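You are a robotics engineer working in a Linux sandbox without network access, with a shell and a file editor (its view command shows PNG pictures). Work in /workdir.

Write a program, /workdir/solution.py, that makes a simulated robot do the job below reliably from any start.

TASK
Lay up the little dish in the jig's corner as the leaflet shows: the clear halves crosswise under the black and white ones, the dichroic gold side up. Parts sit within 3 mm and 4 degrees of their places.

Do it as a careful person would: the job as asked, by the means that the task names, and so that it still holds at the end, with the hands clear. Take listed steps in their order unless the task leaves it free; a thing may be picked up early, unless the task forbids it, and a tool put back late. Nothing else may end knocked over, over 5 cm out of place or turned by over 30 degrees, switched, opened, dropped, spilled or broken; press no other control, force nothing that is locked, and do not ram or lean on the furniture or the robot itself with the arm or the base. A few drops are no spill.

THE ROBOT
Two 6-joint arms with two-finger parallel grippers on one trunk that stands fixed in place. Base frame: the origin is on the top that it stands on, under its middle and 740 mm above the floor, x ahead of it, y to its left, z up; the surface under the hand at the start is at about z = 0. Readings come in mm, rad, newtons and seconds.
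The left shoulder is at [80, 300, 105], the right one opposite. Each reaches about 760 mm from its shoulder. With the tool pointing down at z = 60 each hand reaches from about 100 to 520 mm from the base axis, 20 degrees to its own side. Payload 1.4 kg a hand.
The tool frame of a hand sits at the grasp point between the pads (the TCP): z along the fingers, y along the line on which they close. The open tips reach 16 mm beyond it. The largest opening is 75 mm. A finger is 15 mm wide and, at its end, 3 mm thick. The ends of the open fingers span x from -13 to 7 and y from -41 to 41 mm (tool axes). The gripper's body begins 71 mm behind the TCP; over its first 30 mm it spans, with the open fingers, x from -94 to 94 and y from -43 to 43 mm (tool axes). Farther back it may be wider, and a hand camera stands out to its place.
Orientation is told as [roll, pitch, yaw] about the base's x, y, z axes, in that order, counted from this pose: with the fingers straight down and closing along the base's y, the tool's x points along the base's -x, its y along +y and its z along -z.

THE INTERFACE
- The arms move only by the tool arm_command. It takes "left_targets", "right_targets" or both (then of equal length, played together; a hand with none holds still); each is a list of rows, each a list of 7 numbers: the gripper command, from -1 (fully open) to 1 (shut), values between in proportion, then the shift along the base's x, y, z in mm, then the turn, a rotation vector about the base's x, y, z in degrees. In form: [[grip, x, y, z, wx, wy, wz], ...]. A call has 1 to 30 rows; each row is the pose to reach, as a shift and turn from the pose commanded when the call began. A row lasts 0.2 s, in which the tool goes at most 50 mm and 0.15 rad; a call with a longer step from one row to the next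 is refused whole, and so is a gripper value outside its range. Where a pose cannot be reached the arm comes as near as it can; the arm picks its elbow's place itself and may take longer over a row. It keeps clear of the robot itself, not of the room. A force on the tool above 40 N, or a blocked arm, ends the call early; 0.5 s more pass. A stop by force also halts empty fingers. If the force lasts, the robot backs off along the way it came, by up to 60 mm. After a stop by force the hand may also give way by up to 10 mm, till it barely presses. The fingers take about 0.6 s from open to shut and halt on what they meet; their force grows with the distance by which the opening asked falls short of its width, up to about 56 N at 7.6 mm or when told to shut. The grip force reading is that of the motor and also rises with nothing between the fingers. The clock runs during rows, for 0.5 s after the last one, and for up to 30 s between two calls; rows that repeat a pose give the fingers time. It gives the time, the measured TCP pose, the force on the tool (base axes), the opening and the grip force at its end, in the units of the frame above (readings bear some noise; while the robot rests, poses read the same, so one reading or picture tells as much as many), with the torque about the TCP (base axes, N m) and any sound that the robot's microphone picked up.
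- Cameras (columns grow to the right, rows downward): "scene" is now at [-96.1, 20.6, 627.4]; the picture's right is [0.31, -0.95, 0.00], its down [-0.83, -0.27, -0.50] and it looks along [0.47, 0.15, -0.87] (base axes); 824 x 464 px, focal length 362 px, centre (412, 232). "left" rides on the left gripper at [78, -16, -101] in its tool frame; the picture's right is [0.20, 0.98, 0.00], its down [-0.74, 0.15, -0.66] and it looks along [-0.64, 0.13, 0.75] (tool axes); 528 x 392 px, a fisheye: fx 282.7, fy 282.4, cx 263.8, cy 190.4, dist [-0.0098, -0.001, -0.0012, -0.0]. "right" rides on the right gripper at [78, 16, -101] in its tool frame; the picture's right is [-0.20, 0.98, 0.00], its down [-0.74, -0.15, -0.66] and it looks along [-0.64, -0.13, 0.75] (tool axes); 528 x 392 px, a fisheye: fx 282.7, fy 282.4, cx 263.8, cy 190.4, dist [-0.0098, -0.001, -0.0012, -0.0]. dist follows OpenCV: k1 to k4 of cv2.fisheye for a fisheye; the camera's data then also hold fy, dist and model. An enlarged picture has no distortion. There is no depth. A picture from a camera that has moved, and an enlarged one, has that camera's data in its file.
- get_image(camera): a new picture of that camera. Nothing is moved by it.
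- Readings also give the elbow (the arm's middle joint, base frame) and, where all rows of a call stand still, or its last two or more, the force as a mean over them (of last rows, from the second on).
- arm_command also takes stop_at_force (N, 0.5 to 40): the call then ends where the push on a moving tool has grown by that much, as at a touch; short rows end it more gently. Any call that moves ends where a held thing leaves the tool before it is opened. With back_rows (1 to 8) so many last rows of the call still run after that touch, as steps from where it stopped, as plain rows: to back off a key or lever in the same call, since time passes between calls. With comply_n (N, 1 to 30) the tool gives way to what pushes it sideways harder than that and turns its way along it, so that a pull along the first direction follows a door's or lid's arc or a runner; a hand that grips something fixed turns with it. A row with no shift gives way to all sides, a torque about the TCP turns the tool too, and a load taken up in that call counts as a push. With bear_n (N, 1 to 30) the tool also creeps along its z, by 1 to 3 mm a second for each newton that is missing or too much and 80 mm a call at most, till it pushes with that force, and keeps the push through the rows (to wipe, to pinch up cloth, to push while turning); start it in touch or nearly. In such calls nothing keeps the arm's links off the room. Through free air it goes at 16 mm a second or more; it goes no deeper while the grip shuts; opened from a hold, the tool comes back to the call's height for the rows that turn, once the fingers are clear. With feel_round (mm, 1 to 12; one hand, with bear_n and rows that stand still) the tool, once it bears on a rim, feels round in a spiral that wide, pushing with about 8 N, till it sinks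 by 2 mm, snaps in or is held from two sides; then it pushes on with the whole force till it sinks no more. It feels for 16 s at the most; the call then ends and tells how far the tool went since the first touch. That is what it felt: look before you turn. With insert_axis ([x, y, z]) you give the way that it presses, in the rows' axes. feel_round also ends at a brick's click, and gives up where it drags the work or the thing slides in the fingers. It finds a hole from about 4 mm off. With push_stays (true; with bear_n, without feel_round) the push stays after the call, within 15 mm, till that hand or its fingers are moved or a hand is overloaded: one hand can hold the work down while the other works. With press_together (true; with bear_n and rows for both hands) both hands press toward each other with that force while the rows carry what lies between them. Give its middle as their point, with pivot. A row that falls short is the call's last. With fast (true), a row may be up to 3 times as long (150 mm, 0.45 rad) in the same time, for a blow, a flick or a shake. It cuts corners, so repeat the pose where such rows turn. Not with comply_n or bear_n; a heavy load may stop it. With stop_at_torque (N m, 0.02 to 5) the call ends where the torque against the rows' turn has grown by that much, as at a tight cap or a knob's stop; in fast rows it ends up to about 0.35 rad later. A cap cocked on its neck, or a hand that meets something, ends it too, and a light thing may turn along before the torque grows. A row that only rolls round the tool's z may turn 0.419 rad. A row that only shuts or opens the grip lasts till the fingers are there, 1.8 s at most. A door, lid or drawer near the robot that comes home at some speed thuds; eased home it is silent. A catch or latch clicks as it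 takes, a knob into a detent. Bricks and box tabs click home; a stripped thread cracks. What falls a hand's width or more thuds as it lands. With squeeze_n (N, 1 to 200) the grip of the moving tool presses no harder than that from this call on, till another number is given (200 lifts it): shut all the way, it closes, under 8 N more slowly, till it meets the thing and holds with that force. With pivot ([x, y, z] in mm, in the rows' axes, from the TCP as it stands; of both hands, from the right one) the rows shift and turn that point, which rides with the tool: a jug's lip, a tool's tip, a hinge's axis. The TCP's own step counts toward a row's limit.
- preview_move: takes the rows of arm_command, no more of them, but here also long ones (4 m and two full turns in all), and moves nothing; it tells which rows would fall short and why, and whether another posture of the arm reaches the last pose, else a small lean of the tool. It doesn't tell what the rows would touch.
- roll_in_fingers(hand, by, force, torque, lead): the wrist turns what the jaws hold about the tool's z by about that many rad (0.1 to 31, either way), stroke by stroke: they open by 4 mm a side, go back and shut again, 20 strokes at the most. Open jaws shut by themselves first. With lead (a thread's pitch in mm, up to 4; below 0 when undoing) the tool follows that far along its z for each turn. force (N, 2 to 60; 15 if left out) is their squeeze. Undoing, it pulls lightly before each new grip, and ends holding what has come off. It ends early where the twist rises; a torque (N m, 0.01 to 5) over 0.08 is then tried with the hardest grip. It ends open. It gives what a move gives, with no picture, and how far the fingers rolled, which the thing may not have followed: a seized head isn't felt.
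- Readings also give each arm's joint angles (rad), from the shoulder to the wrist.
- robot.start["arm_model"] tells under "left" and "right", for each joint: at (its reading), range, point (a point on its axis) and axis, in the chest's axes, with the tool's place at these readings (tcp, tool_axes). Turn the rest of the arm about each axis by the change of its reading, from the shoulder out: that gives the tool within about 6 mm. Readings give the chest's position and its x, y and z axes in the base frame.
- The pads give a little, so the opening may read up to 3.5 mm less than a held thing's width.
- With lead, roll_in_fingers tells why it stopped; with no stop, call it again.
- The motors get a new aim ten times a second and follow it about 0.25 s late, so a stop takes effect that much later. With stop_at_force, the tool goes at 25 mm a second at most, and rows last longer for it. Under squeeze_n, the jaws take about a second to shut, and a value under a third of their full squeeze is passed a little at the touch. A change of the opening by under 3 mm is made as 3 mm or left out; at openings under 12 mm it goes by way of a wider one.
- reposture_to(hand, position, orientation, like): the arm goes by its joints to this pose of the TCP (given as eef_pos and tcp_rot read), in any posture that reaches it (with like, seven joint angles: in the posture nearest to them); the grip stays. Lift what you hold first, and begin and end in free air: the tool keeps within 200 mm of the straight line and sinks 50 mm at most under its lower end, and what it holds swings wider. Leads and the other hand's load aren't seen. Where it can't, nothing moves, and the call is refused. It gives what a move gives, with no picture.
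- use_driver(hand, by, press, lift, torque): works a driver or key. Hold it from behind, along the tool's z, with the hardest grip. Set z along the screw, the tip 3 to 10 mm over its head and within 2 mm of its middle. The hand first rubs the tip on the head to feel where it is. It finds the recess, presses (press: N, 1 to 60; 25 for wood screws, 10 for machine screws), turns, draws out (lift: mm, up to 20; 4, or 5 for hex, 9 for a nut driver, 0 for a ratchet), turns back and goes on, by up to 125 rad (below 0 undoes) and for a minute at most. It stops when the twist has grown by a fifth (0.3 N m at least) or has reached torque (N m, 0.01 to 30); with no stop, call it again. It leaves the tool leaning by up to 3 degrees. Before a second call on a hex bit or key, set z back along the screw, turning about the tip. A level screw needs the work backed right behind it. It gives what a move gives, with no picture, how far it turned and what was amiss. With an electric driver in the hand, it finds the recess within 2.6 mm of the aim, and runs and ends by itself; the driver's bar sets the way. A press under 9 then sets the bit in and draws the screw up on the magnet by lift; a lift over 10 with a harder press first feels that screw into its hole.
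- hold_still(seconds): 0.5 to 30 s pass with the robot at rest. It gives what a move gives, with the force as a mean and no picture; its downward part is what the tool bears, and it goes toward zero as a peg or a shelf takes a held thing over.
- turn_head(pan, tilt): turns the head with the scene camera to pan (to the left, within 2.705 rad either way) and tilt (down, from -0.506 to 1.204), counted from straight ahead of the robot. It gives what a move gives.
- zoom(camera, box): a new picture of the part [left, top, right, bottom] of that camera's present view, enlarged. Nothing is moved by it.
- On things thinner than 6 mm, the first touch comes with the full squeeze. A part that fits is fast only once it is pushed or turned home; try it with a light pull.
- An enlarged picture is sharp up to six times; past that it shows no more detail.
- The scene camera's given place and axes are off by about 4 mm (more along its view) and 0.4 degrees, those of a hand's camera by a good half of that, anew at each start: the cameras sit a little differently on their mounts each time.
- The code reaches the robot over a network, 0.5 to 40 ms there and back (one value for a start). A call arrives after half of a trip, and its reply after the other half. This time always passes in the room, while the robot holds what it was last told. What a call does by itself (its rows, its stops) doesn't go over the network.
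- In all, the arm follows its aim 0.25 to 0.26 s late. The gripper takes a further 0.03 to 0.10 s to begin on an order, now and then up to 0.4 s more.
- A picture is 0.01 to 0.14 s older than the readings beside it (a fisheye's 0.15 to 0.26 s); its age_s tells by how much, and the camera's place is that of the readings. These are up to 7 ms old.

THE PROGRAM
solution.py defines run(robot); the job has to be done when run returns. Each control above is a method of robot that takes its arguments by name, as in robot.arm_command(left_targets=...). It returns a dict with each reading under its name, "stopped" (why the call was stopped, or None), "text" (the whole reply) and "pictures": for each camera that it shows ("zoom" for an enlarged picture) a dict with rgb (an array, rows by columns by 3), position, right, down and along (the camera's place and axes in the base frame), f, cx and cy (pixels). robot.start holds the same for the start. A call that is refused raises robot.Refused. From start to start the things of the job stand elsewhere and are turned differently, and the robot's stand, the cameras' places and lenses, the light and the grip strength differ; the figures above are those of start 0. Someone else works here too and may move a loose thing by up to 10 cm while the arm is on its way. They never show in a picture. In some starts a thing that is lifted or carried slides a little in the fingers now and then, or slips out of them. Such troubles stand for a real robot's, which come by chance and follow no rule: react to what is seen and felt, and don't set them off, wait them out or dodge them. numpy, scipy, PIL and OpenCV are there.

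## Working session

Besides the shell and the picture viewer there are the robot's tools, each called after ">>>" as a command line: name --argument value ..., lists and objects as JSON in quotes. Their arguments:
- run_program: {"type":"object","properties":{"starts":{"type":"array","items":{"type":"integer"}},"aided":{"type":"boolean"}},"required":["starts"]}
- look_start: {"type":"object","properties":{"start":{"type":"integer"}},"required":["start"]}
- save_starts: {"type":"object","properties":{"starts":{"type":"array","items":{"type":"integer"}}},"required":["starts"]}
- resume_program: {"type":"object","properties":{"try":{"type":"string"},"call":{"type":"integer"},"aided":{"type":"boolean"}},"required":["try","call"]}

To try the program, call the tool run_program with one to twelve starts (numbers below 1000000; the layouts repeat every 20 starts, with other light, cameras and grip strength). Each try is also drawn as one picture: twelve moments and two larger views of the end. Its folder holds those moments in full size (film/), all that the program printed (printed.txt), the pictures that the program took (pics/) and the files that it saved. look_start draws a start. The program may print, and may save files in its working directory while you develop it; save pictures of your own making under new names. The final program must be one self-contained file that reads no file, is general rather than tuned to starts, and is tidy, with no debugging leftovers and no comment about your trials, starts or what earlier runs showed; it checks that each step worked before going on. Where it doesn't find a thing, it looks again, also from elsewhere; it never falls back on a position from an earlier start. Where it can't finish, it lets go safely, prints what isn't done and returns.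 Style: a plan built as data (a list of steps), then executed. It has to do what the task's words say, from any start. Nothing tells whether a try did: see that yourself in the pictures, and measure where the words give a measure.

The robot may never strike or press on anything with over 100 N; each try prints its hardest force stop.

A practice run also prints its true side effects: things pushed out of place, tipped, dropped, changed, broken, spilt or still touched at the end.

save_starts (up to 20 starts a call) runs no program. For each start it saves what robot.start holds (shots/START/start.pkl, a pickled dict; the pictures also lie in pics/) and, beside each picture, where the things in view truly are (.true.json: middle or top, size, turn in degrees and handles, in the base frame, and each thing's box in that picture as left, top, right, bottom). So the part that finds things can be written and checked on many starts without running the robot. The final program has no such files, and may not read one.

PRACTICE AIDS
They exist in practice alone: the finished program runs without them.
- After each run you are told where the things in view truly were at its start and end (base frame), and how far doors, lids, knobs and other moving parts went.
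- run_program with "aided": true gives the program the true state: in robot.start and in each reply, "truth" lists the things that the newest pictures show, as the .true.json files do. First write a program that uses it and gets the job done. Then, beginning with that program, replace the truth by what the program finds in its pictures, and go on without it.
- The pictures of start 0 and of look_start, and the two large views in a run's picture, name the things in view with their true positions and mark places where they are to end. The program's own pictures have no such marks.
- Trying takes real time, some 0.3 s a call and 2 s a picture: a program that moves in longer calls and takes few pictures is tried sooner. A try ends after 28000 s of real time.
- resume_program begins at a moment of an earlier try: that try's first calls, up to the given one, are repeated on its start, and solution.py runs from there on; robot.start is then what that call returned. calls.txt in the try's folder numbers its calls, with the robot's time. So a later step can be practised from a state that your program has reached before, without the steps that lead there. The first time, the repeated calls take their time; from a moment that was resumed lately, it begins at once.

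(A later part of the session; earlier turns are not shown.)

```bash
cd /workdir && cat src/60_work* src/70_job*
```

```text
# ---------------------------------------------------------------- handling the pieces

SQUEEZE = 15.0
FINGER_END = FINGER[0][2]  # a finger's thickness at its end
LEANS = (0, 8, -8, 16, -16)  # leaning the hand about its closing line adds reach
WIDE_GAP, NARROW_GAP, RELEASE_GAP = 8.0, 3.5, 3.0  # from each open finger to the piece
PUSH_OPENING, PUSH_GAP, OVERTRAVEL, SHOVE = 14.0, 4.5, 2.5, 20.0
MARGIN = 2.5  # round the fingers, where there is a choice
LEEWAY = 60.0  # from the fingertips to the leaflet and the like
CLEARANCES = (82, 72, 60)  # from the hand to the upper arm, by rising risk that the robot stops short of itself
SCOOP_LEAN, TOPPLE_LEAN = -35, 45  # the hand leans no further than these over the table
TOPPLE_WAY = [(-30, 0, 0), (-60, 0, 0), (-85, 0, 4), (-100, 0, 25)]  # a row each


@dataclass(frozen=True)
class Footing:
    """What is under the fingertips. They go to height over it, give or take window; after a miss they try a step
    further, and higher than shallowest over a piece's underside their grip is unsafe."""
    height: float
    window: tuple
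    step: float
    shallowest: float


AIR, FIRM = Footing(-1.6, (-1.0, 1.0), 1.5, 0.5), Footing(0.5, (-1.2, 1.2), 0.3, 2.1)
LOOSE = Footing(1.3, (-0.5, 0.5), 0.3, 2.1)  # not to be touched: loose glass, which fingers drag along, or a mere ledge


def hand_over(frame, lean):
    """The fingertips closing along a frame's y, leaning, with their lowest corner in its x-y plane."""
    lean = np.radians(lean)
    return frame @ pose(turn([0, -lean, 0]) @ TOOL_DOWN, (0, 0, 5 * abs(np.sin(lean))))


def lowest(hand, opening):
    """The height of the fingertips' lowest corner."""
    corners = np.vstack([finger(opening, side, FINGER[:1]) for side in (-1, 1)]) + [0, 0, PAD_OVERHANG]
    return carry(hand, corners)[:, 2].min()


@dataclass
class Grasp:
    """A way to carry a piece: the hand's pose in the piece's frame, and that frame at both ends."""
    arm: Arm
    hand: np.ndarray
    width: float
    gap: float
    footing: Footing
    source: np.ndarray
    target: np.ndarray

    @property
    def is_short(self):
        """Whether the piece only has to be set right where it lies."""
        step = gap(self.target, self.source)
        return norm(step[:2]) < 9 and abs(step[2]) < 1 and norm(step[3:]) < 20


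@dataclass
class Load:
    """A piece in the fingers; held is its pose in the frame of the fingertips."""
    piece: Piece
    held: np.ndarray
    width: float


class Worker:
    def __init__(self, bench):
        self.bench = bench
        self.snags = []  # poses of a hand in which something went wrong
        self.shoves = []  # where a piece lay when it was shoved, and the side that was pushed

    # ---- choosing how

    def floor(self, piece, hand, opening, room):
        """For fingers that close from room further out: how far things reach above them, the footing that those
        give, and whether anything higher is within the margin."""
        reach = opening / 2 + np.linspace(1.5, room + FINGER_END, 6)
        swept = np.array([(x, y, z) for x, z in FINGER_EDGE for y in (*-reach, *reach)])
        points, blocks = carry(hand, swept), self.bench.blocks(piece)
        firm, floor, near = (height_map(things, points, grow) - points[:, 2]
                             for things, grow in ((self.bench.fixed, 0), (blocks, 0), (blocks, MARGIN)))
        firm, floor = firm[np.abs(swept[:, 1]) > opening / 2 + room].max(), floor.max()  # only the open fingers touch down
        return floor, AIR if floor < -2 else LOOSE if floor > firm + 0.5 else FIRM, near.max() > max(floor, -3.5) + 1.5

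    def snags_at(self, hand):
        return sum(norm(gap(hand, snag)[:3]) < 5 and norm(gap(hand, snag)[3:]) < 22 for snag in self.snags)

    def ease(self, arm, hand, risk):
        """How well an arm reaches a pose and sees its landmark from there; None where it doesn't reach."""
        if norm((hand[:3, 3] - arm.linkage.base)[:2]) > 540:
            return None
        room, clearance = np.min([arm.linkage.room(raised(hand, height)) for height in (0, 45)], 0)
        if room < 0.02 or clearance < CLEARANCES[risk]:
            return None
        fixture = self.bench.nearest(hand[:3, 3])[0]
        if fixture.distance(hand[:3, 3]) > 0 and read_chart(self.bench.leeway, hand[None, :3, 3])[0] < LEEWAY:
            return None
        rays = carry(inverse(hand @ arm.mount) @ fixture.pose, fixture.edges[:, :3])
        return (rays[:, 2] > 0.72 * norm(rays)).mean() + 3 * min(room, 0.2)

    def best(self, arm, options, risk=1):
        """Of (hand pose, anything) pairs the one that an arm does most easily, after its ease."""
        rated = [(self.ease(arm, hand, risk), hand, extra) for hand, extra in options]
        return max((r for r in rated if r[0] is not None), key=lambda r: r[0], default=None)

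    def plan_carry(self, piece, source, target):
        """The plainest grasp with room for the fingers at both ends, or None."""
        kind = piece.kind
        turns = [flat(0, 0, angle) for angle in range(0, 360, kind.period)]
        for (shift, angle, width), gap_, lean, risk in sorted(product(kind.grips, (WIDE_GAP, NARROW_GAP), LEANS, range(3)), key=lambda o: (
                abs(o[0][0]) / kind.size[0] * 15 + o[0][1] / 45 + (WIDE_GAP - o[1]) / 2 + abs(o[2]) / 10 + 6 * o[3])):
            grip, starts, ends = flat(shift, 0, angle), [], []
            for T in turns:
                hand = hand_over(source @ T @ grip, lean)
                floor, footing, tight = self.floor(piece, hand, width, gap_)
                if floor < 1 and (footing, gap_) != (LOOSE, WIDE_GAP) and tight + self.snags_at(hand) <= risk:
                    deeper = kind.is_round and footing == AIR  # fingers that meet a dome ride up on it
                    starts.append((raised(hand, max(floor, 0) + footing.height - deeper), (source @ T, footing)))
                hand = hand_over(target @ T @ grip, lean)
                floor, _, tight = self.floor(piece, hand, width, RELEASE_GAP)
                if floor < 1.3 and tight + self.snags_at(hand) <= risk:
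                    ends.append((hand, target @ T))
            rated = [(arm, self.best(arm, starts, risk), self.best(arm, ends, risk)) for arm in self.bench.arms]
            rated = [r for r in rated if r[1] and r[2]]
            if rated:
                arm, (_, hand, (start, footing)), (_, _, end) = max(rated, key=lambda r: r[1][0] + r[2][0])
                if norm(gap(end, start)[:3]) < 9:  # it only has to be set right: by the least turn
                    end = min((T for _, T in ends), key=lambda T: norm(gap(T, start)))
                note("grasp", name=kind.name, side=arm.side, shift=shift, angle=angle, gap=gap_, lean=lean, risk=risk, foot=footing.height, at=start[:3, 3], to=end[:3, 3])  #DEV
                return Grasp(arm, inverse(start) @ hand, width, gap_, footing, start, end)
        return None

    def plan_aside(self, piece, target=None):
        """A grasp that takes a piece to a free place, from where an arm can take it on to target."""
        for free_spots in (self.bench.spots_on_rests, self.bench.spots_on_table):
            spots = free_spots(piece)
            reach = np.array([norm(spots - arm.linkage.base) for arm in self.bench.arms])
            far = norm(spots - piece.pose[:3, 3]) if target is None else reach.max(0)
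            spots = spots[[k for k in np.argsort(far) if 200 < reach[:, k].min() and far[k] < 450]]
            for spot, yaw in product(spots[:30:3], (0, 90)):
                between = flat(*spot[:2], yaw, spot[2])
                grasp = self.plan_carry(piece, piece.pose, between)
                if grasp and (target is None or self.plan_carry(piece, between, target)):
                    return grasp
        return None

    def plan_scoop(self, piece, source, arm):
        """The best grip in which the hand leans far back, over bare table, as best gives it."""
        options = []
        for start in (source @ flat(0, 0, angle) for angle in range(0, 360, piece.kind.period)):
            hand = hand_over(start, SCOOP_LEAN)
            if self.bench.bare_round(carry(start, box_corners((65, 100), (0,), (0,))), piece).min() > 50 and not self.snags_at(hand):
                floor, footing, _ = self.floor(piece, hand, piece.kind.size[1], WIDE_GAP)
                if floor < 1:
                    options.append((raised(hand, max(floor, 0) + footing.height), (start, footing)))
        return self.best(arm, options, 0)

    def plan_stretch(self, piece, arm):
        """A frame on the table behind which it is widely bare, and along which an arm can draw its hand back; or None."""
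        frames = [flat(*spot[:2], yaw) for spot in footprint(340, 1200, 25) + (320, 0, 0) for yaw in range(0, 360, 20)
                  if 200 < norm(spot - arm.linkage.base) < 540]
        room = self.bench.bare_round(np.array([carry(T, box_corners(range(-200, 1, 25), (0,), (0,))) for T in frames]), piece).min(1)
        rated = [(self.bench.jig.distance(T[:3, 3]) / 20 - min(bare, 70), T) for T, bare in zip(frames, room) if bare > 40]
        for _, T in sorted(rated, key=lambda r: r[0]):
            if all(self.ease(arm, hand_over(T @ pose(position=way), TOPPLE_LEAN), 0) for way in ((0, 0, 0), TOPPLE_WAY[-1])):
                return T
        return None

    def plan_overturn(self, piece):
        """A grasp that stands a piece on its end, or else one that takes it to where that can be done; or None."""
        stretches = {arm: self.plan_stretch(piece, arm) for arm in self.bench.arms}
        arms = [arm for arm in stretches if stretches[arm] is not None]
        for arm in arms:
            scoop = self.plan_scoop(piece, piece.pose, arm)
            if scoop:
                _, hand, (start, footing) = scoop
                target = hand_over(stretches[arm], TOPPLE_LEAN) @ inverse(hand) @ start
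                note("grasp", name=piece.kind.name, side=arm.side, topple=stretches[arm][:2, 3], yaw=yaw_of(stretches[arm]), at=start[:3, 3], start=yaw_of(start))  #DEV
                return Grasp(arm, inverse(start) @ hand, piece.kind.size[1], WIDE_GAP, footing, start, target)
        places = [flat(*spot[:2], yaw) for spot in self.bench.spots_on_table(piece, 30) for yaw in range(0, piece.kind.period, 45)]
        rated = [(scoop[0], T) for T in places for arm in arms for scoop in [self.plan_scoop(piece, T, arm)] if scoop]
        rated.sort(key=lambda r: norm(gap(r[1], piece.pose)[:2]) / 400 - r[0])
        return next(filter(None, (self.plan_carry(piece, piece.pose, T) for _, T in rated[:40:4])), None)

    # ---- moving by sight

    def steer(self, arm, goal, within, window, seen=None):
        """Brings the fingertips to goal(), to within so many mm sideways and into a window (low, high) in height.

        seen(view) may change the goal after each look."""
        def there(slack):
            off = gap(arm.pose, raised(goal(), floor)) / slack
            return norm(off[:2]) < within and window[0] < off[2] < window[1] and norm(off[3:]) < 1.2

        arm.strain, floor = min(arm.strain, 0.0), 0.0
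        for slack in 1 + np.arange(8) / 10:
            for _ in range(4):
                arm.go(raised(goal(), floor), tries=1, stride=8)
                if there(slack) or arm.strain > TOUCH:
                    break
            view = self.bench.look(arm)
            if seen:
                seen(view)
            note("steer", k=slack, off=gap(arm.pose, raised(goal(), floor)), strain=arm.strain)  #DEV
            if arm.strain > TOUCH:  # the hand has met something
                floor = arm.pose[2, 3] - goal()[2, 3]
                arm.go(raised(arm.pose, arm.strain - LIGHT_TOUCH), tries=1)
                if floor > 3 + 2 * np.sqrt(arm.doubt[2, 2]):
                    raise Trouble("something is under the fingers")
            if there(slack):
                return
        raise Trouble("the hand doesn't come to its place")

    def approach(self, arm, hand, height):
        self.bench.arms[arm is self.bench.arms[0]].park()
        arm.travel(raised(hand, height))
        return self.bench.look(arm)

    # ---- picking up and laying down

    def measure(self, piece, view):
        """Measures a piece in a hand's view."""
        bench = self.bench
        sight, radius = bench.sight(piece, view), 12 if bench.nearest(piece.pose[:3, 3])[0].distance(piece.pose[:3, 3]) < 0 else 35
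        if not (bench.is_faint(piece) or bench.confirm(piece, sight) or bench.search(piece, sight, piece.pose, radius, 12, 0.55)):
            bench.belied.append(copy(piece))
            raise Trouble(f"the {piece.kind.name} isn't where it was")

    def reach_for(self, piece, grasp):
        """Brings the hand over a piece and looks at it. Returns whether the grasp fits the way it lies."""
        piece.pose = grasp.source
        grasp.arm.set_grip(75)
        self.measure(piece, self.approach(grasp.arm, piece.pose @ grasp.hand, 50))
        return norm(gap(piece.pose, grasp.source)) < 12

    def pick(self, piece, grasp):
        arm, bench, footing = grasp.arm, self.bench, grasp.footing
        opening = min(75, grasp.width + 2 * grasp.gap)

        def goal():
            return piece.pose @ grasp.hand

        def check(view):
            pro, contra = bench.sight(piece, view).votes(piece.pose)
            if contra > max(pro, 0.3):
                self.measure(piece, view)
                if norm(gap(piece.pose, grasp.source)) > 25:
                    raise Trouble(f"the {piece.kind.name} has moved")

        def refine(view):
            if bench.is_faint(piece) or not bench.confirm(piece, bench.sight(piece, view), 0.25):
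                check(view)

        arm.set_grip(opening)
        self.snags.append(goal())
        deeper = 0.0
        for _ in range(3):
            self.steer(arm, lambda: raised(goal(), 14), 2.5, (-3, 3), refine)
            self.steer(arm, lambda: raised(goal(), -deeper), 1.2, footing.window, check)
            if footing == FIRM:
                arm.touch_down()
            arm.set_grip(grasp.width - 6, squeeze_n=SQUEEZE)  # no further: fingers that miss could tip the piece up
            arm.set_grip(0 if arm.holds(grasp.width) else grasp.width - 6)
            off = (inverse(goal()) @ arm.pose)[:3, 3]
            hand = grasp.hand @ pose(position=(off[0], 0, footing.height if footing == FIRM else off[2]))
            note("gripped", name=piece.kind.name, opening=arm.opening, off=off, tips=lowest(hand, grasp.width))  #DEV
            if arm.holds(grasp.width) and (grasp.is_short or lowest(hand, grasp.width) < footing.shallowest):
                arm.load = Load(piece, inverse(hand), grasp.width)
                self.snags.pop()
                return
            deeper += footing.step * (-1 if arm.opening > grasp.width + 1.5 else 1)
            arm.set_grip(max(13, opening))
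            arm.go(raised(arm.pose, 14), tries=1, stride=5)
        raise Trouble(f"the fingers missed the {piece.kind.name}")
< truncated lines 276-333 >
...5 else self.lay)(grasp)
        except Trouble:
            if grasp.arm.holds(grasp.width):  # a slip says nothing against the way it was tried
                self.snags.append(grasp.target @ grasp.hand)
            raise

    def let_go(self):
        """Sets down what a hand still holds, right where it is, and frees the fingers."""
        for arm in self.bench.arms:
            if arm.load and arm.holds(arm.load.width):
                T, piece = arm.pose @ arm.load.held, arm.load.piece
                resting = piece.kind.settled(self.bench.blocks(piece), *T[:2, 3], yaw_of(T))
                drop = T[2, 3] - carry(resting, slab(piece.kind.size))[:, 2].max()
                steps = int(np.ceil(drop / 5))
                with suppress(Trouble):
                    for _ in range(steps):
                        if arm.strain < TOUCH:
                            arm.go(raised(arm.pose, -drop / steps), tries=1)
            if arm.load:
                self.release(arm)

    # ---- pushing

    def plan_push(self, piece, outward):
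        """The arm, its pose, the footing and the point for a push on the side of a piece that faces outward, or None."""
        size, T = piece.kind.size, piece.pose
        depth = min(size[k] / 2 / max(abs(T[:3, k] @ outward), 1e-6) for k in (0, 1))
        side = T[:3, 3] + depth * outward
        side[2] = level_of(T, side)
        frame = flat(*(side + (PUSH_GAP + FINGER_END + PUSH_OPENING / 2) * outward)[:2],
                     np.degrees(np.arctan2(outward[1], outward[0])) + 90, side[2])
        for lean in LEANS:
            options = []
            for T in (flat(0, 0, angle) for angle in (0, 180)):
                floor, footing, _ = self.floor(piece, hand_over(frame @ T, lean), PUSH_OPENING - 3, PUSH_GAP - 1.5)
                height, roll = (1.6, -2.0) if footing == LOOSE else (1.0, 0.0)  # the idle finger stays off the glass
                hand = hand_over(frame @ nudge([0, 0, max(floor, -3) + height, roll, 0, 0]) @ T, lean)
                if floor < 1 and not self.snags_at(hand):
                    options.append((hand, footing))
            rated = [(self.best(arm, options), arm) for arm in self.bench.arms]
            rated = [(best[0] + 0.5 * (not arm.parked), arm, *best[1:]) for best, arm in rated if best]
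            if rated:
                return (*max(rated, key=lambda r: r[0])[1:], side)
        return None

    def push(self, piece, outward, way):
        """Slides a piece against outward by up to way. The hand stands still and one opening finger does the
        pushing, which is far steadier than the arm. Returns whether there was room for the fingers."""
        plan = self.plan_push(piece, outward)
        if plan is None:
            return False
        arm, hand, footing, side = plan
        self.snags.append(hand)
        self.approach(arm, hand, 30)
        arm.set_grip(PUSH_OPENING)
        self.steer(arm, lambda: raised(hand, 9), 2.0, (-3, 3))
        self.steer(arm, lambda: hand, 1.5, footing.window if footing == LOOSE else (-1.0, 0.8))
        self.snags.pop()
        before = arm.pose[:3, 3]
        ahead = (before - side) @ outward - FINGER_END
        opening = min(75, 2 * (ahead + way + OVERTRAVEL))
        arm.set_grip(opening)
        yielded = max(0, (arm.pose[:3, 3] - before) @ outward)
        note("pushed", name=piece.kind.name, side=arm.side, way=way, tips=lowest(arm.pose, arm.opening), want=opening, got=arm.opening, yielded=yielded)  #DEV
        arm.set_grip(max(PUSH_OPENING, arm.opening - 2 * (yielded + 2)))
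        arm.go(raised(arm.pose, 14), tries=1, stride=5)
        piece.pose = pose(position=-min(way, opening / 2 - ahead) * outward) @ piece.pose
        return True

    def can_take(self, piece, T):
        """Whether there is ample room for the fingers round a piece at T."""
        for (shift, angle, width), side in product(piece.kind.grips, (0, 180)):
            hand = hand_over(T @ flat(shift, 0, angle + side), 0)
            floor, _, tight = self.floor(piece, hand, width, NARROW_GAP)
            if floor < 1 and not (tight or self.snags_at(hand)) and any(self.ease(arm, hand, 1) for arm in self.bench.arms):
                return True
        return False

    def shove(self, piece):
        """Slides a piece that the fingers can't get round toward the nearest place where they can, or else the way that is
        free for longest. Returns whether it could."""
        blocks, options = self.bench.blocks(piece), []
        for outward in (flat(0, 0, yaw_of(piece.pose) + angle)[:3, 0] for angle in range(0, 360, 90)):
            T, way, arrived = piece.pose, 0, False
            while way < 150 and not arrived:
                level, T = T[2, 3], piece.kind.settled(blocks, *(T[:3, 3] - 7 * outward)[:2], yaw_of(piece.pose))
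                if T[2, 3] > level + 1:
                    break
                way, arrived = way + 7, self.can_take(piece, T)
            tried = sum(norm(at - piece.pose[:3, 3]) < 12 and side @ outward > 0.8 for at, side in self.shoves)
            options.append(((way if arrived else 1000 - way) + 1000 * tried, way, outward))
        note("shove", options=[o[0] for o in options])  #DEV
        for _, way, outward in sorted(options, key=lambda o: o[0]):
            at = piece.pose[:3, 3]
            if way and self.push(piece, outward, min(way, SHOVE)):
                self.shoves.append((at, outward))
                return True
        return False
# ---------------------------------------------------------------- the job

@dataclass(eq=False)
class Step:
    """A piece and its place in the jig's frame: x, y, yaw and the height of its underside."""
    kind: Kind
    place: tuple
    piece: Piece = None
    tries: int = 0
    corrections: int = 0  # the tries that began with the piece about in its place


def make_plan():
    """The leaflet's steps, in its order."""
    base, top, trim = PAPER_TOP, PAPER_TOP + 3, PAPER_TOP + 6
    return [Step(CLEAR, (50, -25, 0, base)), Step(CLEAR, (50, -75, 0, base)),
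            Step(BLACK, (25, -50, 90, top)), Step(WHITE, (75, -50, 90, top)),
            Step(BROAD, (25, -14, 0, trim)), Step(SLIM, (25, -88, 0, trim)),
            Step(OBLONG, (25, -41, 0, trim)), Step(SQUARE, (25, -68, 0, trim)),
            Step(PEBBLE, (75, -25, 0, trim)), Step(PEBBLE, (75, -75, 0, trim))]


OUTWARD = np.array([[1.0, 0, 0], [0, -1.0, 0]])  # away from each of the two fences, in the jig's frame
PLAY = flat(0.4, -0.4)  # the places begin this far from the fences
SIDE_ROOM, END_ROOM = 9.0, 6.0  # a half is laid down this far from its place, for the fingers, then pushed home
MOST_TRIES, MOST_SETBACKS, MOST_ACTIONS = 20, 10, 90  # for a step, in a row, in all


class Job:
    """Carries out a plan: after every action it looks at the jig and takes up the first step that isn't done."""

    def __init__(self, robot, plan):
        self.plan = plan
        for step in plan:
            step.piece = Piece(step.kind)
        self.bench = Bench(robot, [step.piece for step in plan])
        self.worker = Worker(self.bench)
        self.handled = None  # the piece that an action under way concerns

    def error(self, step):
        """The piece's offsets from its place: away from each fence, in height, and in yaw."""
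        T = inverse(self.bench.jig.pose @ PLAY) @ step.piece.pose
        shift = T[:3, 3] - flat(*step.place)[:3, 3]
        offsets = OUTWARD @ shift
        if step.kind.is_half:  # the fences let it come no nearer
            offsets = np.where(offsets > -3.5, np.maximum(offsets, 0), offsets)
        return offsets, shift[2], 0 if step.kind.is_round else wrap(yaw_of(T) - step.place[2], step.kind.period)

    def is_level(self, step):
        piece = step.piece
        return piece.pose is not None and piece.kind == step.kind and abs(self.error(step)[1]) < 1.5 and tilt_of(piece.pose) < 2.5

    def is_done(self, step):
        if not self.is_level(step):
            return False
        offsets, _, yaw = self.error(step)
        if step.corrections > 2:
            return norm(offsets) < 2.8 and abs(yaw) < 3.5
        built_on = any(later.tries for later in self.plan[self.plan.index(step) + 1:])
        return norm(offsets) < (2.5 if not step.kind.is_half else 2.1 if built_on else 1.5) and abs(yaw) < 2.6

    def can_slide_home(self, step):
        if not (step.kind.is_half and self.is_level(step)):
            return False
        offsets, _, yaw = self.error(step)
        return offsets.min() >= 0 and offsets.max() < 65 and abs(yaw) < 15

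    def share_out(self):
        """Of two like pieces, the earlier step gets the one that is nearer to being in place."""
        for first, second in combinations(self.plan, 2):
            if first.kind == second.kind and not self.is_done(first):
                costs = []
                for _ in range(2):
                    known = first.piece.pose is not None
                    costs.append((not known, not self.can_slide_home(first), known and norm(self.error(first)[0])))
                    first.piece, second.piece = second.piece, first.piece
                if costs[1] < costs[0] and not (self.is_done(second) and not second.kind.is_half):
                    first.piece, second.piece = second.piece, first.piece

    def slide_home(self, step):
        """Pushes a half into the corner: sideways, by way of its neighbour if that is laid, then lengthwise.

        Returns whether there was room for the push that it needed most."""
        sideways, worst = int(step.place[2] == 0), self.error(step)[0].argmax()
        outer = [s for s in self.plan if s.place[3] == step.place[3] and self.can_slide_home(s)][-1]
        for pushed, axis in ((outer, sideways), (step, 1 - sideways)):
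            offsets, _, yaw = self.error(pushed)
            outward = self.bench.jig.pose[:3, :3] @ OUTWARD[axis]
            if self.worker.push(pushed.piece, outward, offsets[axis]):
                if self.error(pushed)[0][axis] < 1:
                    pushed.piece.pose = pushed.piece.pose @ flat(0, 0, -yaw)
                if pushed is not step:
                    step.piece.pose = pose(position=-self.error(step)[0][axis] * outward) @ step.piece.pose
            elif axis == worst:
                return False
        return True

    def landing(self, step):
        """Where a piece is laid down."""
        room = ((END_ROOM, SIDE_ROOM) if step.place[2] == 0 else (SIDE_ROOM, END_ROOM)) if step.kind.is_half else (0, 0)
        return self.bench.jig.pose @ PLAY @ pose(position=np.array(room) @ OUTWARD) @ flat(*step.place)

    def obstacle(self, step):
        """A piece that has to go before this step's piece can be carried to its place, or None."""
        later = [s.piece for s in self.plan[self.plan.index(step) + 1:] if s.piece.pose is not None]
        grown = np.add(step.kind.size[:2], (4, 14) if step.kind.is_half else 2)
        spots = carry(self.landing(step), footprint(*grown, 3))
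        found = next((piece for piece in later if height_map([piece.block], spots).max() > step.place[3] + 1), step.piece)
        for _ in self.plan:
            found = next((piece for piece in self.bench.others(found) if piece.lies_on(found)), found)
        return None if found is step.piece else found

    def move(self, piece, target):
        """Takes a piece toward target, or without one out of the way. Where the hand's close look shows that it lies
        otherwise than thought, the grasp is chosen anew."""
        worker = self.worker
        for _ in range(3):
            if target is None:
                grasp = worker.plan_aside(piece)
            elif piece.kind.overturn:
                grasp = worker.plan_overturn(piece)
            else:
                grasp = worker.plan_carry(piece, piece.pose, target) or worker.plan_aside(piece, target)
            if grasp is None:
                if worker.shove(piece):
                    return
                raise Trouble(f"there is no way to take the {piece.kind.name}")
            if worker.reach_for(piece, grasp):
                worker.carry_piece(piece, grasp)
                return
        raise Trouble(f"it isn't clear how the {piece.kind.name} lies")

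    def advance(self, step):
        """Does the next thing that brings a step's piece nearer to its place."""
        if step.piece.pose is None:
            self.bench.locate(step.piece)
            if step.piece.pose is None:
                step.tries += MOST_TRIES // 3
                raise Trouble(f"the {step.kind.name} can't be found")
        elif not (self.can_slide_home(step) and self.slide_home(step)):
            obstacle = self.obstacle(step)
            self.handled = obstacle or step.piece
            self.move(self.handled, None if obstacle else self.landing(step))
            self.handled = None

    def recover(self):
        """Frees the hands and looks for the fixtures and the piece last handled; what is in the jig is left to inspect."""
        self.worker.let_go()
        self.bench.survey()
        if self.handled and not self.bench.in_jig(self.handled):
            self.bench.locate(self.handled)
        self.handled = None

    def undone(self):
        return [step for step in self.plan if not (self.bench.fixtures and self.is_done(step))]

    def execute(self):
        self.bench.take_stock()
        note("stock", pieces=[(p.kind.name, p.pose) for p in self.bench.pieces], fixtures=[f.pose for f in self.bench.fixtures])  #DEV
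        setbacks = 0
        for _ in range(MOST_ACTIONS):
            try:
                if setbacks:
                    self.recover()
                self.bench.inspect()
                self.share_out()
                step = next(iter(self.undone()), None)
                note("state", errors=[(s.kind.name[:3], *np.round(self.error(s)[0], 1).tolist(), round(float(self.error(s)[2]), 1)) for s in self.plan if s.piece.pose is not None and norm(self.error(s)[0]) < 40])  #DEV
                if step is None or step.tries >= MOST_TRIES:
                    return
                step.tries += 1
                step.corrections += self.is_level(step) and norm(self.error(step)[0]) < 15
                self.advance(step)
                setbacks = 0
            except Trouble as trouble:
                note("TROUBLE", why=str(trouble))  #DEV
                setbacks += 1
                if setbacks == MOST_SETBACKS:
                    raise
                print(f"Starting over with this step: {trouble}.")

    def finish(self):
        for action in (self.worker.let_go, *(arm.park for arm in self.bench.arms)):
            with suppress(Trouble):
                action()


def run(robot):
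    job = Job(robot, make_plan())
    try:
        job.execute()
    except Trouble as trouble:
        print(f"Stopping: {trouble}.")
    job.finish()
    undone = job.undone()
    print("Not in place: " + ", ".join(step.kind.name for step in undone) + "." if undone else "The dish is laid up.")
```

```bash
cd /workdir && cat src/50_pieces.py src/55_bench.py | head -c 29000
```

```text
# ---------------------------------------------------------------- the pieces and how they look

NEUTRAL = np.array([1.30, 1.116, 0.69], np.float32)  # grey, in units of the blue table's colour
GRAIN = 0.7  # mm between the samples across a piece's edge
SLOPES = np.array(sorted(product(np.sinh(np.linspace(-2.4, 2.4, 41)) / 7, repeat=2), key=lambda s: np.hypot(*s)))


def slab(size, grow=0.0):
    """The corners of a box that stands on its frame's x-y plane."""
    x, y = size[0] / 2 + grow, size[1] / 2 + grow
    return box_corners((-x, x), (-y, y), (0, size[2]))


def footprint(length, width, spacing=5.0):
    """Points that cover a rectangle."""
    return box_corners(*(np.linspace(-v / 2, v / 2, int(v / spacing) + 2) for v in (length, width)), (0,))


def tilt_of(T):
    return np.degrees(np.arccos(min(1.0, abs(T[2, 2]))))


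def level_of(T, points):
    """The heights of a pose's x-y plane at points."""
    return T[2, 3] - (points[..., :2] - T[:2, 3]) @ T[:2, 2] / T[2, 2]


def height_map(blocks, points, grow=0.0):
    """The height of the uppermost block at each point or within grow of it; the table is at zero."""
    heights, xy = np.zeros(points.shape[:-1]), points.reshape(-1, 3)[:, :2]
    (x, y), radius = xy.mean(0), norm(np.ptp(xy, axis=0)) + 2 * grow
    for where, size in blocks:
        if np.hypot(where[0, 3] - x, where[1, 3] - y) > radius + (size[0] + size[1]) / 2:
            continue
        top = level_of(where, points) + size[2]
        local = carry(inverse(where), np.concatenate([points[..., :2], top[..., None]], -1))
        heights = np.maximum(heights, top * (np.abs(local[..., :2]) < np.array(size[:2]) / 2 + grow).all(-1))
    return heights


@dataclass(frozen=True)
class Kind:
    """A sort of piece, lying one way up. Its frame has the origin in the middle of the underside and x along its length."""
    name: str
    size: tuple
    stuff: str
    overturn: int = 0  # degrees about y from the right way up

    @property
    def is_half(self):
        return self.size[0] > 75

    @property
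    def is_round(self):
        return self.stuff == "turquoise" and self.overturn != 90

    @property
    def period(self):
        """After how many degrees of turn it looks the same."""
        return 30 if self.is_round else 360 if self.overturn == 90 else 90 if self.size[0] == self.size[1] else 180

    @property
    def shape(self):
        """The corners of the part whose outline shows best."""
        length, width, height = self.size
        if self.stuff == "turquoise":  # a dome on a low foot
            rings = [(-4.5, 0.9)] + [(7 * np.sin(a) - 2.5, np.cos(a)) for a in np.linspace(0, 1.35, 6)]
            dome = [p[:3] for z, share in rings for p in around((0, 0, z), share * width / 2, 16)]
            return carry(nudge([0, 0, height / 2, 0, self.overturn, 0]), dome)
        heights = {"black": (0, 1), "clear": (0.5,)}.get(self.stuff, (1,))
        return box_corners((-length / 2, length / 2), (-width / 2, width / 2), np.multiply(heights, height))

    @property
    def sole(self):
        """Points of the underside, but for a rim as wide as a measured place may be off."""
        return footprint(*np.subtract(self.size[:2], 7 if self.is_half else 4), 4)

    @property
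    def grips(self):
        """The ways to take it by its edges: the shift along it, the turn of the closing line from across it, the width."""
        length, width, _ = self.size
        shifts = (0, 15, -15, 30, -30) if self.is_half else (0, 10, -10) if length > 35 else (0, 3, -3)
        return [(shift, 0, width) for shift in shifts] + [(0, 90, length)] * (self.period == 180 and not self.is_half)

    def ribs_under(self, T):
        """The ribs that bear it where it was laid out on a rest."""
        length, width, _ = self.size
        spots, size = (((-30, 30), (8, 30)) if self.is_half else ((-13, 13), (6, 16)) if length > 35
                       else ((0,), (0.65 * length, 0.65 * width)))
        return [(flat(*T[:2, 3], yaw_of(T), MAT_TOP) @ flat(x, 0), (*size, RIB_TOP - MAT_TOP)) for x in spots]

    def shares_sides(self, T, other):
        """Whether it would show much the same sides at both poses."""
        x, y = np.abs(inverse(other) @ T)[:2, 3]
        return y < 10 and (x < 60 and abs(wrap(yaw_of(T) - yaw_of(other), 180)) < 6 if self.is_half else x < 10)

    def settled(self, blocks, x, y, yaw):
        """The pose in which it comes to rest on the blocks: the one that leaves its middle lowest."""
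        whole, slopes = (footprint(2, 2), SLOPES[:1]) if self.stuff == "turquoise" else (self.sole, SLOPES)
        slope = np.zeros(2)
        for _ in range(2):
            points = whole / np.hypot(1, [*slope, 0])
            heights = (height_map(blocks, carry(flat(x, y, yaw), points)) - slopes @ points[:, :2].T).max(1).round(1)
            slope = slopes[heights.argmin()]
            if norm(slope) < 0.15:
                break
        return flat(x, y, yaw, heights.min()) @ pose(turn(np.arctan([slope[1], -slope[0], 0])))


def glass_image(view):
    """The image in which clear glass shows best: the brightness, but on the table how much the glass greys its blue."""
    r, g, b = np.moveaxis(blur(view.rgb, 0.6), 2, 0)
    brightness, greyness = np.log(2 * r + g + 15), 1.5 * np.log((r + 5) / (b + 5))
    table = cv2.erode((blueness(blur(view.rgb, 1)) > 0.07).astype(np.uint8), np.ones((5, 5))) > 0
    return np.where(table, greyness + np.median((brightness - greyness)[table]), brightness) if table.any() else brightness


class Sight:
    """What a view shows of one kind of piece: an image that rises inward across the piece's outline."""

    def __init__(self, view, kind, fixtures, others=(), blank=None):
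        self.kind, self.view, self.blank = kind, view, blank if kind.stuff == "clear" else None
        table = blueness(blur(view.rgb, 2)) > 0.07
        light = np.median(view.rgb[table], 0) * NEUTRAL if table.sum() > 200 else view.rgb.mean()
        r, g, b = np.moveaxis(blur(view.rgb, 0.6) / light, 2, 0)
        wooden = view.covered([fixture.body for fixture in fixtures], 5)
        grey, pale, gold, green = (r + g + b) / 3, np.minimum(r, b), (g - b) / (g + 0.15), (g - r) / (g + 0.15)
        # The image, its rise at the outline, half the samples that the rise takes, and where the stuff may be.
        self.image, self.rise, self.way, self.stuff = {
            "clear": (glass_image(view), 0.03, 2, grey > 0),
            "black": (-np.log(grey + 0.05), 0.2, 3, grey < 0.56),
            "white": (np.log(pale + 0.05), 0.13, 3, (pale > 0.7) & (r < 1.12 * b)),
            "gold": (gold, 0.25, 2, gold > np.where(wooden, 0.38, 0.15)),
            "turquoise": (green, 0.2, 3, green > 0.26)}[kind.stuff]
        self.span = 8.0 if kind.stuff == "clear" else 4.0 if kind.is_half else 1.0  # mm along the edge to average
        self.ground = table | wooden
        if kind.is_half:
            self.stuff |= view.covered([other.body() for other in others if not other.kind.is_half], 2)
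        if kind.stuff == "clear":
            self._leave_out_clutter(fixtures, others)
        else:
            self.view = view.without(view.covered([other.body() for other in others if other.kind.stuff == kind.stuff], 1))

    def _leave_out_clutter(self, fixtures, others):
        """Clear glass is faint: takes away blank, a view of the empty jig, and masks all other edges."""
        view, blank = self.view, self.blank
        if blank:
            self.image = self.image - sample(glass_image(blank), blank.pixels(view.spots(PAPER_TOP)))
        on_black = view.covered([other.body(-4)[1::2] for other in others if other.kind == BLACK and other.pose[2, 3] > FENCE_TOP], 0)
        if on_black.any():  # there the glass shows far more strongly, and so does the grain
            self.image = np.where(on_black, 0.3 * self.image + 0.7 * np.median(self.image[on_black]), self.image)
        scale = view.scale(min((f.centre for f in fixtures), key=lambda c: norm(c - view.pose[:3, 3])))
        kernel = np.ones((2 * int(scale) + 1,) * 2, np.uint8)
        steps = np.hypot(*np.gradient(blur(cv2.morphologyEx(self.image, cv2.MORPH_CLOSE, kernel), 0.4 * scale)))
        mask = cv2.dilate((steps * scale > 0.17).astype(np.uint8), kernel)
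        rim = np.array(round_rectangle(*self.kind.shape[[0, -1]], self.kind.size[2] / 2))
        known = [(f.pose, f.edges if blank else np.vstack([f.edges, f.marks]), 3.5) for f in fixtures]
        shadows = [(f.pose, f.edges[f.edges[:, 2] < 1], 8) for f in fixtures]
        for where, edges, width in known + shadows + [(other.pose, rim, 3.5) for other in others if other.kind == self.kind]:
            ends = np.stack([view.pixels(carry(where, edges[:, :3] + k * edges[:, 3:])) for k in (-1.5, 1.5)], 1)
            cv2.polylines(mask, list(np.clip(ends, -5000, 5000).round().astype(np.int32)), False, 1, int(width * scale))
        opaque = view.covered([other.body() for other in others if other.kind != self.kind], 4)
        self.view = view.without((mask > 0) | ~self.ground | (opaque & ~on_black))

    def _strength(self, v, way):
        """How much of an edge there is at each sample of rows that run inward; from one up it is beyond doubt."""
        def at(k):
            return np.roll(v, -k, 1)

        if self.kind.stuff != "clear":
            return (at(way) - at(-way)) / self.rise * np.sqrt(self.way / way)
        # Glass shows as a thin dark line or a slight, sharp step; a shadow's slope is neither.
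        line = (at(2) + at(-2)) / 2 - v
        step = at(2) - at(-2) - np.maximum(at(5) - at(2), at(-2) - at(-5))
        return np.maximum(line, 0.7 * step) / self.rise

    def guesses(self, frame, radius, yaws):
        """Poses in the x-y plane of frame, within radius, whose sides have the most edges near them."""
        half = radius + np.hypot(*self.kind.size[:2]) / 2 + 6
        (image, seen), (stuff, _) = (self.view.top_view(v.astype(np.float32), frame, (half, half), GRAIN) for v in (self.image, self.stuff))
        layers, n = np.dstack([image, seen, stuff]).astype(np.float32), len(image)
        cells = [int(round(v / GRAIN)) for v in self.kind.size[:2]]
        slack, span, scores = 2 if cells[1] > 20 else 1, int(self.span / GRAIN) * 2 + 1, []
        for yaw in yaws:
            M = cv2.getRotationMatrix2D((n // 2, n // 2), yaw, 1)
            image, seen, stuff = cv2.split(cv2.warpAffine(layers, M, (n, n)))
            total = 0
            for quarter in range(4):  # each side in turn, as the left one
                depth, length = cells[::-1] if quarter % 2 else cells
                free = cv2.blur(np.ascontiguousarray(np.rot90(seen, quarter)), (3, span)) > 0.7
                strength = self._strength(cv2.blur(np.ascontiguousarray(np.rot90(image, quarter)), (1, span)), self.way)
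                votes = cv2.dilate(ramp(strength, 0.6, 1) * free, np.ones((1, 2 * slack + 1)))
                votes = cv2.blur(votes - 0.4 * free * (1 - votes), (1, length))
                total = total + np.rot90(np.roll(votes, depth // 2, 1), -quarter) * length / (2 * sum(cells))
            total = blur(total.astype(np.float32), slack) - 2 * ramp(cv2.blur((1 - stuff) * seen, tuple(cells)), 0.4, 0.9)
            scores.append(cv2.warpAffine(total, M, (n, n), flags=cv2.WARP_INVERSE_MAP | cv2.INTER_LINEAR))
        outside = np.hypot(*grid(half, GRAIN, 0)) > radius
        apart, count = (14, 8) if self.kind == CLEAR and radius > 50 else (8, 4)  # shadows pass for its sides
        return [T for T, score in peaks(np.array(scores) - 9 * outside, yaws, frame, GRAIN, apart, count) if score > 0.05]

    def _within(self, T):
        """Pixels on the top of a piece at T."""
        px = self.view.pixels(carry(raised(T, 0.8 * self.kind.size[2]), 0.65 * footprint(*self.kind.size[:2], 3)))
        return px[self.view.shows(px)]

    def _across(self, T, reach, way):
        """Points of the outline at T, their inward normals, and pixels, edge strengths and visibility along those."""
        points, outward = outline(self.view, carry(T, self.kind.shape), spacing=2.5 if self.kind.is_half else 1.0)
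        px, scale, n = self.view.pixels(points), self.view.scale(T[:3, 3]), int(reach / GRAIN) + 1
        offsets = np.arange(-n - 5, n + 6) * GRAIN * scale
        v = profiles(self.image, px, -outward, offsets, self.span * scale)
        within = self._within(T)
        if self.kind.stuff != "clear" and len(within):  # only a rise to the piece's own level is its edge
            level = np.median(sample(self.image, within[None]))
            level = np.clip(v[:, n + 5:].max(1, keepdims=True), level - 4 * self.rise, level)  # gloss makes it uneven
            v = np.clip(v, level - 2.5 * self.rise, level)
        seen = profiles(self.view.free.astype(np.float32), px, -outward, offsets, self.span * scale) > 0.7
        seen &= self.view.shows(px)[:, None] | (np.abs(px - self.view.centre) < self.view.centre - 4).all(1)[:, None]
        seen &= np.roll(seen, 1, 1) & np.roll(seen, -1, 1)
        seen[:, :5] = seen[:, -5:] = False
        return points, px, -outward, offsets[5:-5], (self._strength(v, way) * seen)[:, 5:-5], seen[:, 5:-5]

    def fit(self, T, prior, reaches=(6, 4, 2.5, 1.5)):
        """The pose near T whose outline lies on the picture's edges; prior is the doubt about T in its own axes."""
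        x = np.zeros(6)
        for reach in reaches:
            points, px, inward, offsets, strength, _ = self._across(T @ nudge(x), reach, 1)
            offset, _, height = strongest(strength, offsets, offsets[-1], 1)
            ok = height > 0.7
            if self.kind.stuff == "gold" and ok.mean() > 0.9:  # its colour bleeds outward alike on all sides
                offset -= np.clip(offset[ok].mean(), -offsets[-1] / 5, offsets[-1] / 5)
            points, found = carry(inverse(T @ nudge(x)), points), px + offset[:, None] * inward
            x = robust_fit(lambda v: ((self.view.pixels(carry(T @ nudge(v), points)) - found) * inward).sum(1)[ok],
                           prior, offsets[-1] / 6, x, 3)[0]
        return T @ nudge(x)

    def _glints(self, T):
        """Whether the lamps are mirrored in its middle, as they are in a dome and not in a flat face."""
        px = self.view.pixels(carry(raised(T, 4), footprint(9, 9, 0.4)))[None]
        red = sample(blur(self.view.rgb[..., 0], 0.25 * self.view.scale(T[:3, 3])), px)
        return np.max(red) - np.median(red) > 0.35 * np.median(sample(self.view.rgb[..., 1], px))

    def votes(self, T):
        """The shares of the outline that speak for and against a piece at T; the rest is hidden."""
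        _, px, inward, offsets, strength, seen = self._across(T, 6, self.way)
        middle = len(offsets) // 2
        votes, seen = ramp(strength[:, middle - 1:middle + 2].max(1), 0.6, 1), seen[:, middle]
        around_it = (px + 1.3 * offsets[0] * inward)[seen]
        under_it = self.view.pixels(carry(T, self.kind.sole)) if self.kind == CLEAR else ()
        for mask, spots in ((self.stuff, self._within(T)), (self.ground, around_it), (self.ground, under_it)):
            if len(spots) and sample(mask.astype(np.float32), spots[None]).mean() < 0.45:
                return 0.0, 1.0
        if self.kind.is_round and self.view.fisheye is None and self._glints(T) != (self.kind == PEBBLE):
            return 0.0, 1.0
        return (votes * seen).mean(), ((1 - votes) * seen).mean()

    def fit_resting(self, blocks, T):
        """Like fit, for a piece that lies on the blocks about where T is."""
        for _ in range(2):
            resting = self.kind.settled(blocks, *T[:2, 3], yaw_of(T))
            resting[:2, 3] = self.view.on_level(T[:3, 3] - self.view.pose[:3, 3], resting[2, 3])[:2]
            lean, spin = 0.2 + min(tilt_of(resting) / 5, 3), 0.01 if self.kind.is_round else max(6, 250 / max(self.kind.size))
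            T = self.fit(resting, spread(5, 5, lean / 2, lean, lean, spin))
            if norm(gap(T, resting)[:2]) < 1.5 or tilt_of(resting) < 1:
                break
        return T

    def find(self, blocks, near, radius, turns):
        """Poses within radius and turns (degrees) of near in which the piece may lie, the likeliest first."""
        kind, starts, middle = self.kind, [], self.kind.shape[:, 2].mean()
        spins = range(0, 360, 30) if kind.overturn == 90 and turns > 30 else (0,)  # a rounded outline hardly tells the yaw
        turns = 0 if kind.stuff == "turquoise" else min(turns, kind.period / 2)
        for guess in self.guesses(flat(*near[:2, 3], yaw_of(near), near[2, 3] + middle), radius, np.arange(-turns, turns + 1, 3.0)):
            ray, heights = guess[:3, 3] - self.view.pose[:3, 3], range(27, -1, -3)
            options = [kind.settled(blocks, *self.view.on_level(ray, z + middle)[:2], yaw_of(guess)) for z in heights]
            options = [raised(T, z - T[2, 3]) for T, z in zip(options, heights) if abs(T[2, 3] - z) <= 2]
            if kind.is_half:  # a leaning one has another outline than the guess
                options.append(self.fit(raised(guess, -middle), spread(10, 10, 6, 20, 20, 8), (14, 10, 7, 5, 3)))
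            for T in options:
                if all(norm(gap(T, other)) > 3.5 for other in starts):
                    starts += [T @ flat(0, 0, spin) for spin in spins]
        found = [self.fit_resting(blocks, T) for T in starts]
        return sorted(found, key=lambda T: np.dot(self.votes(T), (-1, 0.5)) - 0.002 * T[2, 3] + 0.005 * tilt_of(T))


@dataclass(eq=False)
class Piece:
    kind: Kind
    pose: np.ndarray = None

    def body(self, grow=0.0):
        return carry(self.pose, slab(self.kind.size, grow))

    @property
    def block(self):
        return self.pose, self.kind.size

    def lies_on(self, other):
        points = carry(self.pose, self.kind.sole)
        under = height_map([other.block], points)
        return (under > 0).any() and np.median((points[:, 2] - under)[under > 0]) > -1.6


CLEAR, BLACK, WHITE = (Kind(stuff + " half", (100, 50, 3), stuff) for stuff in ("clear", "black", "white"))
BROAD, SLIM = Kind("broad bar", (42, 12, 3), "gold"), Kind("slim bar", (42, 6, 3), "gold")
OBLONG, SQUARE = Kind("oblong", (27, 21, 3), "gold"), Kind("square", (14, 14, 3), "gold")
PEBBLE = Kind("pebble", (16, 16, 9), "turquoise")
# How a piece may lie after a fall. The gold ones are black below; a pebble may stay on its rim.
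POSTURES = {kind.name: [kind] for kind in (CLEAR, BLACK, WHITE)}
POSTURES.update({kind.name: [kind, replace(kind, stuff="black", overturn=180)] for kind in (BROAD, SLIM, OBLONG, SQUARE)})
POSTURES[PEBBLE.name] = [PEBBLE, replace(PEBBLE, overturn=180), replace(PEBBLE, size=(9, 16, 16), overturn=90)]
# ---------------------------------------------------------------- what is known of the table

PLAIN, GLIMPSE, FAINT = 0.68, 0.42, 0.2  # shares of a piece's outline that have to show
CHART_GRAIN = 4.0
BULKY = cv2.getStructuringElement(cv2.MORPH_ELLIPSE, (19, 19))  # in a chart's cells: wider than any piece


def chart_of(mask):
    """A top view of the table that tells how far a mask reaches round each spot."""
    return CHART_GRAIN * cv2.distanceTransform(mask.astype(np.uint8), cv2.DIST_L2, 5)


def read_chart(chart, points):
    cells = (points[..., :2] - TABLE_MIDDLE[:2, 3] + TABLE_HALF) / CHART_GRAIN
    return sample(chart, cells.reshape(len(points), -1, 2)).reshape(points.shape[:-1])


class Bench:
    """The arms, the fixtures and the pieces, kept up to date by looking."""

    def __init__(self, robot, pieces):
        self.robot, self.pieces = robot, pieces
        self.arms = [Arm(robot, side) for side in ("left", "right")]
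        self.fixtures, self.overview, self.blank, self.head_error = [], None, None, np.zeros(6)
        self.bare, self.leeway = None, None  # charts: how far it is to anything, and to the leaflet or other bulky things
        self.belied = []  # pieces as they were thought to lie when a hand came for them and didn't see them

    @property
    def jig(self):
        return self.fixtures[0]

    def nearest(self, point):
        return sorted(self.fixtures, key=lambda fixture: fixture.distance(point))

    def others(self, piece):
        return [other for other in self.pieces if other is not piece and other.pose is not None]

    @property
    def fixed(self):
        return [block for fixture in self.fixtures for block in fixture.blocks()]

    def blocks(self, piece=None, bearing=False):
        """Everything but the piece itself; with bearing, also without what lies on it."""
        others = [other for other in self.others(piece) if not (bearing and piece.pose is not None and other.lies_on(piece))]
        return self.fixed + [other.block for other in others]

    def park(self, bearing=PARK_BEARINGS[0]):
        for arm in self.arms:
            arm.park(bearing)

    def arm_bodies(self):
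        return [body for arm in self.arms for body in arm.bodies(arm.pose)]

    def look(self, arm):
        """A hand camera's view, with the arm's pose corrected by it."""
        load = arm.load and arm.load.piece
        cover = [other.body(1) for other in self.others(load) if norm(other.pose[:3, 3] - arm.pose[:3, 3]) < 300]
        return arm.look(self.nearest(arm.pose[:3, 3])[:2], cover)

    def head_view(self, centre, half):
        """A close view from the head of half to each side of centre, the arms parked where they hide least of it."""
        area = centre + box_corners((-half, half), (-half, half), (0,))
        wanted = self.overview.covered([area], 0)
        for arm in self.arms:
            hidden = [(self.overview.covered(arm.bodies(arm.parking(b)), 0) & wanted).sum() for b in PARK_BEARINGS]
            note("hidden", side=arm.side, share=100 * np.array(hidden) / max(1, wanted.sum()))  #DEV
            arm.park(PARK_BEARINGS[np.maximum(hidden, 0.15 * wanted.sum()).argmin()])
        view = self._without_bulky(zoom_on(self.robot, self.overview, area, self.head_error))
        return view.without(view.covered(self.arm_bodies(), int(10 * view.scale(centre))))

    def hand_view(self, centre, half):
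        """A view from the hand on that side, high enough to show about half to each side of centre."""
        arm = min(self.arms, key=lambda a: norm(a.linkage.base - centre))
        out = centre - arm.linkage.base
        bearing = flat(*arm.linkage.base[:2], np.degrees(np.arctan2(out[1], out[0])))
        self.arms[arm is self.arms[0]].park()
        arm.set_grip(75)
        arm.travel(bearing @ pointing_down(np.clip(norm(out[:2]), 200, 420), 0, half, 0))
        return self._without_bulky(self.look(arm))

    def _without_bulky(self, view):
        """Masks the leaflet and the like: their edges and shadows would pass for glass."""
        return view.without(read_chart(self.leeway, view.spots(TABLE_MIDDLE[2, 3])) < 15)

    def jig_view(self):
        """A close view of the jig from the head, its camera's pose corrected by the jig's edges."""
        view = self.head_view(self.jig.centre, 100)
        step, _, count, _ = self.jig.match(view, lambda v: inverse(self.jig.pose) @ moved(view.pose, v), spread([4] * 3, [0.4] * 3),
                                           (8, 4, 3, 3), 1.6, [piece.body(1) for piece in self.others(None)])
        if count < 60:
            raise Trouble("the jig isn't where it was")
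        centre, corrected = self.jig.centre, moved(view.pose, step)
        if self.blank is None or norm(view.pixels(centre, corrected) - view.pixels(centre)) > view.scale(centre):
            view.pose, self.head_error = corrected, self.head_error + step
        note("jig_view", step=step, count=count, pose=view.pose)  #DEV
        return view

    def survey(self):
        """Finds the jig and the rests, or finds them again; moves the arms and the head where some are hidden."""
        (pan, tilt), found, now, home = self.robot.start["head pan, tilt"], [], 0, None
        for swing, bearing in product((0, 0.4, -0.4, -0.8), PARK_BEARINGS):
            self.park(bearing)
            if swing != now:
                self.robot.turn_head(pan=pan + swing, tilt=tilt)
            now, view = swing, View(self.robot.get_image(camera="scene")["pictures"]["scene"])
            view.pose = moved(view.pose, self.head_error)
            found += find_fixtures(self.robot, view, self.head_error, found)
            if home is None and any(fixture.name == "jig" for fixture in found):
                home, self.overview, parked = swing, view, self.arm_bodies()
            if len(found) == 3:
                break
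        if home is None:
            raise Trouble("the jig can't be seen")
        if home != now:
            self.robot.turn_head(pan=pan + home, tilt=tilt)
        for fixture in sorted(found, key=lambda f: f.name):
            self._adopt(fixture)
        self._draw_charts(parked)

    def _draw_charts(self, arms):
        """Charts the table from the overview; arms holds the bodies of the arms as it shows them."""
        view = self.overview
        rgb, seen = view.top_view(view.rgb, TABLE_MIDDLE, TABLE_HALF, CHART_GRAIN)
        bare = cv2.morphologyEx(((blueness(rgb) > 0.07) & seen).astype(np.uint8), cv2.MORPH_CLOSE, np.ones((7, 7)))  # small pieces aside
        known = view.covered(arms + [fixture.body for fixture in self.fixtures], 5)
        strange = view.without(known).top_view(view.rgb, TABLE_MIDDLE, TABLE_HALF, CHART_GRAIN)[1] & (bare == 0)
        self.bare = chart_of(np.pad(bare, 1))[1:-1, 1:-1]
        self.leeway = chart_of(1 - cv2.morphologyEx(strange.astype(np.uint8), cv2.MORPH_OPEN, BULKY))

    def _adopt(self, new):
        """Adds a fixture, or moves the known one, with what lies on it, to where it now is."""
        known = [f for f in self.fixtures if f.name == new.name and norm(f.centre - new.centre) < 130]
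        if not known:
            self.fixtures.append(new)
            return
        old = min(known, key=lambda f: norm(f.centre - new.centre))
        turned = wrap(yaw_of(new.pose) - yaw_of(old.pose), 180)
        if norm(old.centre - new.centre) > 3 or abs(turned) > 1.5:
            change = flat(*new.pose[:2, 3], yaw_of(old.pose) + turned) @ inverse(old.pose)
            for piece in self.others(None):
                if old.distance(piece.pose[:3, 3]) < 0:
                    piece.pose = change @ piece.pose
            old.pose = change @ old.pose

    def take_stock(self):
        """Finds the fixtures, the pieces where they are laid out, and so the ribs under them."""
        self.survey()
        self.jig_view()  # it corrects the head camera's pose, so the rests are measured again
        del self.fixtures[1:]
        self.survey()
        self.blank = self.jig_view()
        self.sweep({piece: [piece.kind] for piece in self.pieces}, self._rest_views(self.head_view) + self._rest_views(self.hand_view))
        for piece in self.pieces:
            if piece.pose is None:
                self.locate(piece)
        for rest in self.fixtures[1:]:
            rest.ribs = [(inverse(rest.pose) @ where, size) for piece in self.others(None)
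                         if rest.distance(piece.pose[:3, 3]) < 0 for where, size in piece.kind.ribs_under(piece.pose)]

    def in_jig(self, piece):
        return piece.pose is not None and self.jig.distance(piece.pose[:3, 3]) < 0

    def is_faint(self, piece):
        """Whether only the head makes it out: clear glass among the jig's lines."""
        return piece.kind == CLEAR and self.in_jig(piece)

    def sight(self, piece, view, blank=None):
        return Sight(view, piece.kind, self.fixtures, self.others(piece), blank)

    def confirm(self, piece, sight, doubt=0.08):
        """Whether the piece shows where it is thought to be; its pose is then measured anew."""
        T = sight.fit_resting(self.blocks(piece, True), piece.pose)
        if tilt_of(T) > tilt_of(piece.pose) + 5:  # what bears it may not be quite where it is thought to be
            T = min(sight.fit(piece.pose, spread(5, 5, 0.1, 0.2, 0.2, 6)), T, key=lambda T: np.dot(sight.votes(T), (-1, 2)))
        pro, contra = sight.votes(T)
        if piece.kind == CLEAR:  # so little of it may show that the fit goes astray
            kept = sight.votes(piece.pose)
            if kept[0] - 2 * kept[1] + 0.05 > pro - 2 * contra or kept[1] < min(0.03, kept[0] - 0.05):
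                T, (pro, contra) = piece.pose, kept
        note("confirm", name=piece.kind.name, pro=pro, contra=contra, d=gap(T, piece.pose), pose=T)  #DEV
        shows = pro > 0.05 and contra < (0.2 if piece.kind == CLEAR else doubt) * pro
        piece.pose = T if shows else piece.pose
        return shows

    def candidates(self, piece, sight, near, radius, turns=90):
        """The piece's poses within radius of near, the likeliest first, each with the shares of its outline for and against it."""
        taken = [other.pose for other in self.others(piece)
                 if other.kind.name == piece.kind.name or (piece.kind == CLEAR and other.kind.is_half)]
        for T in sight.find(
```

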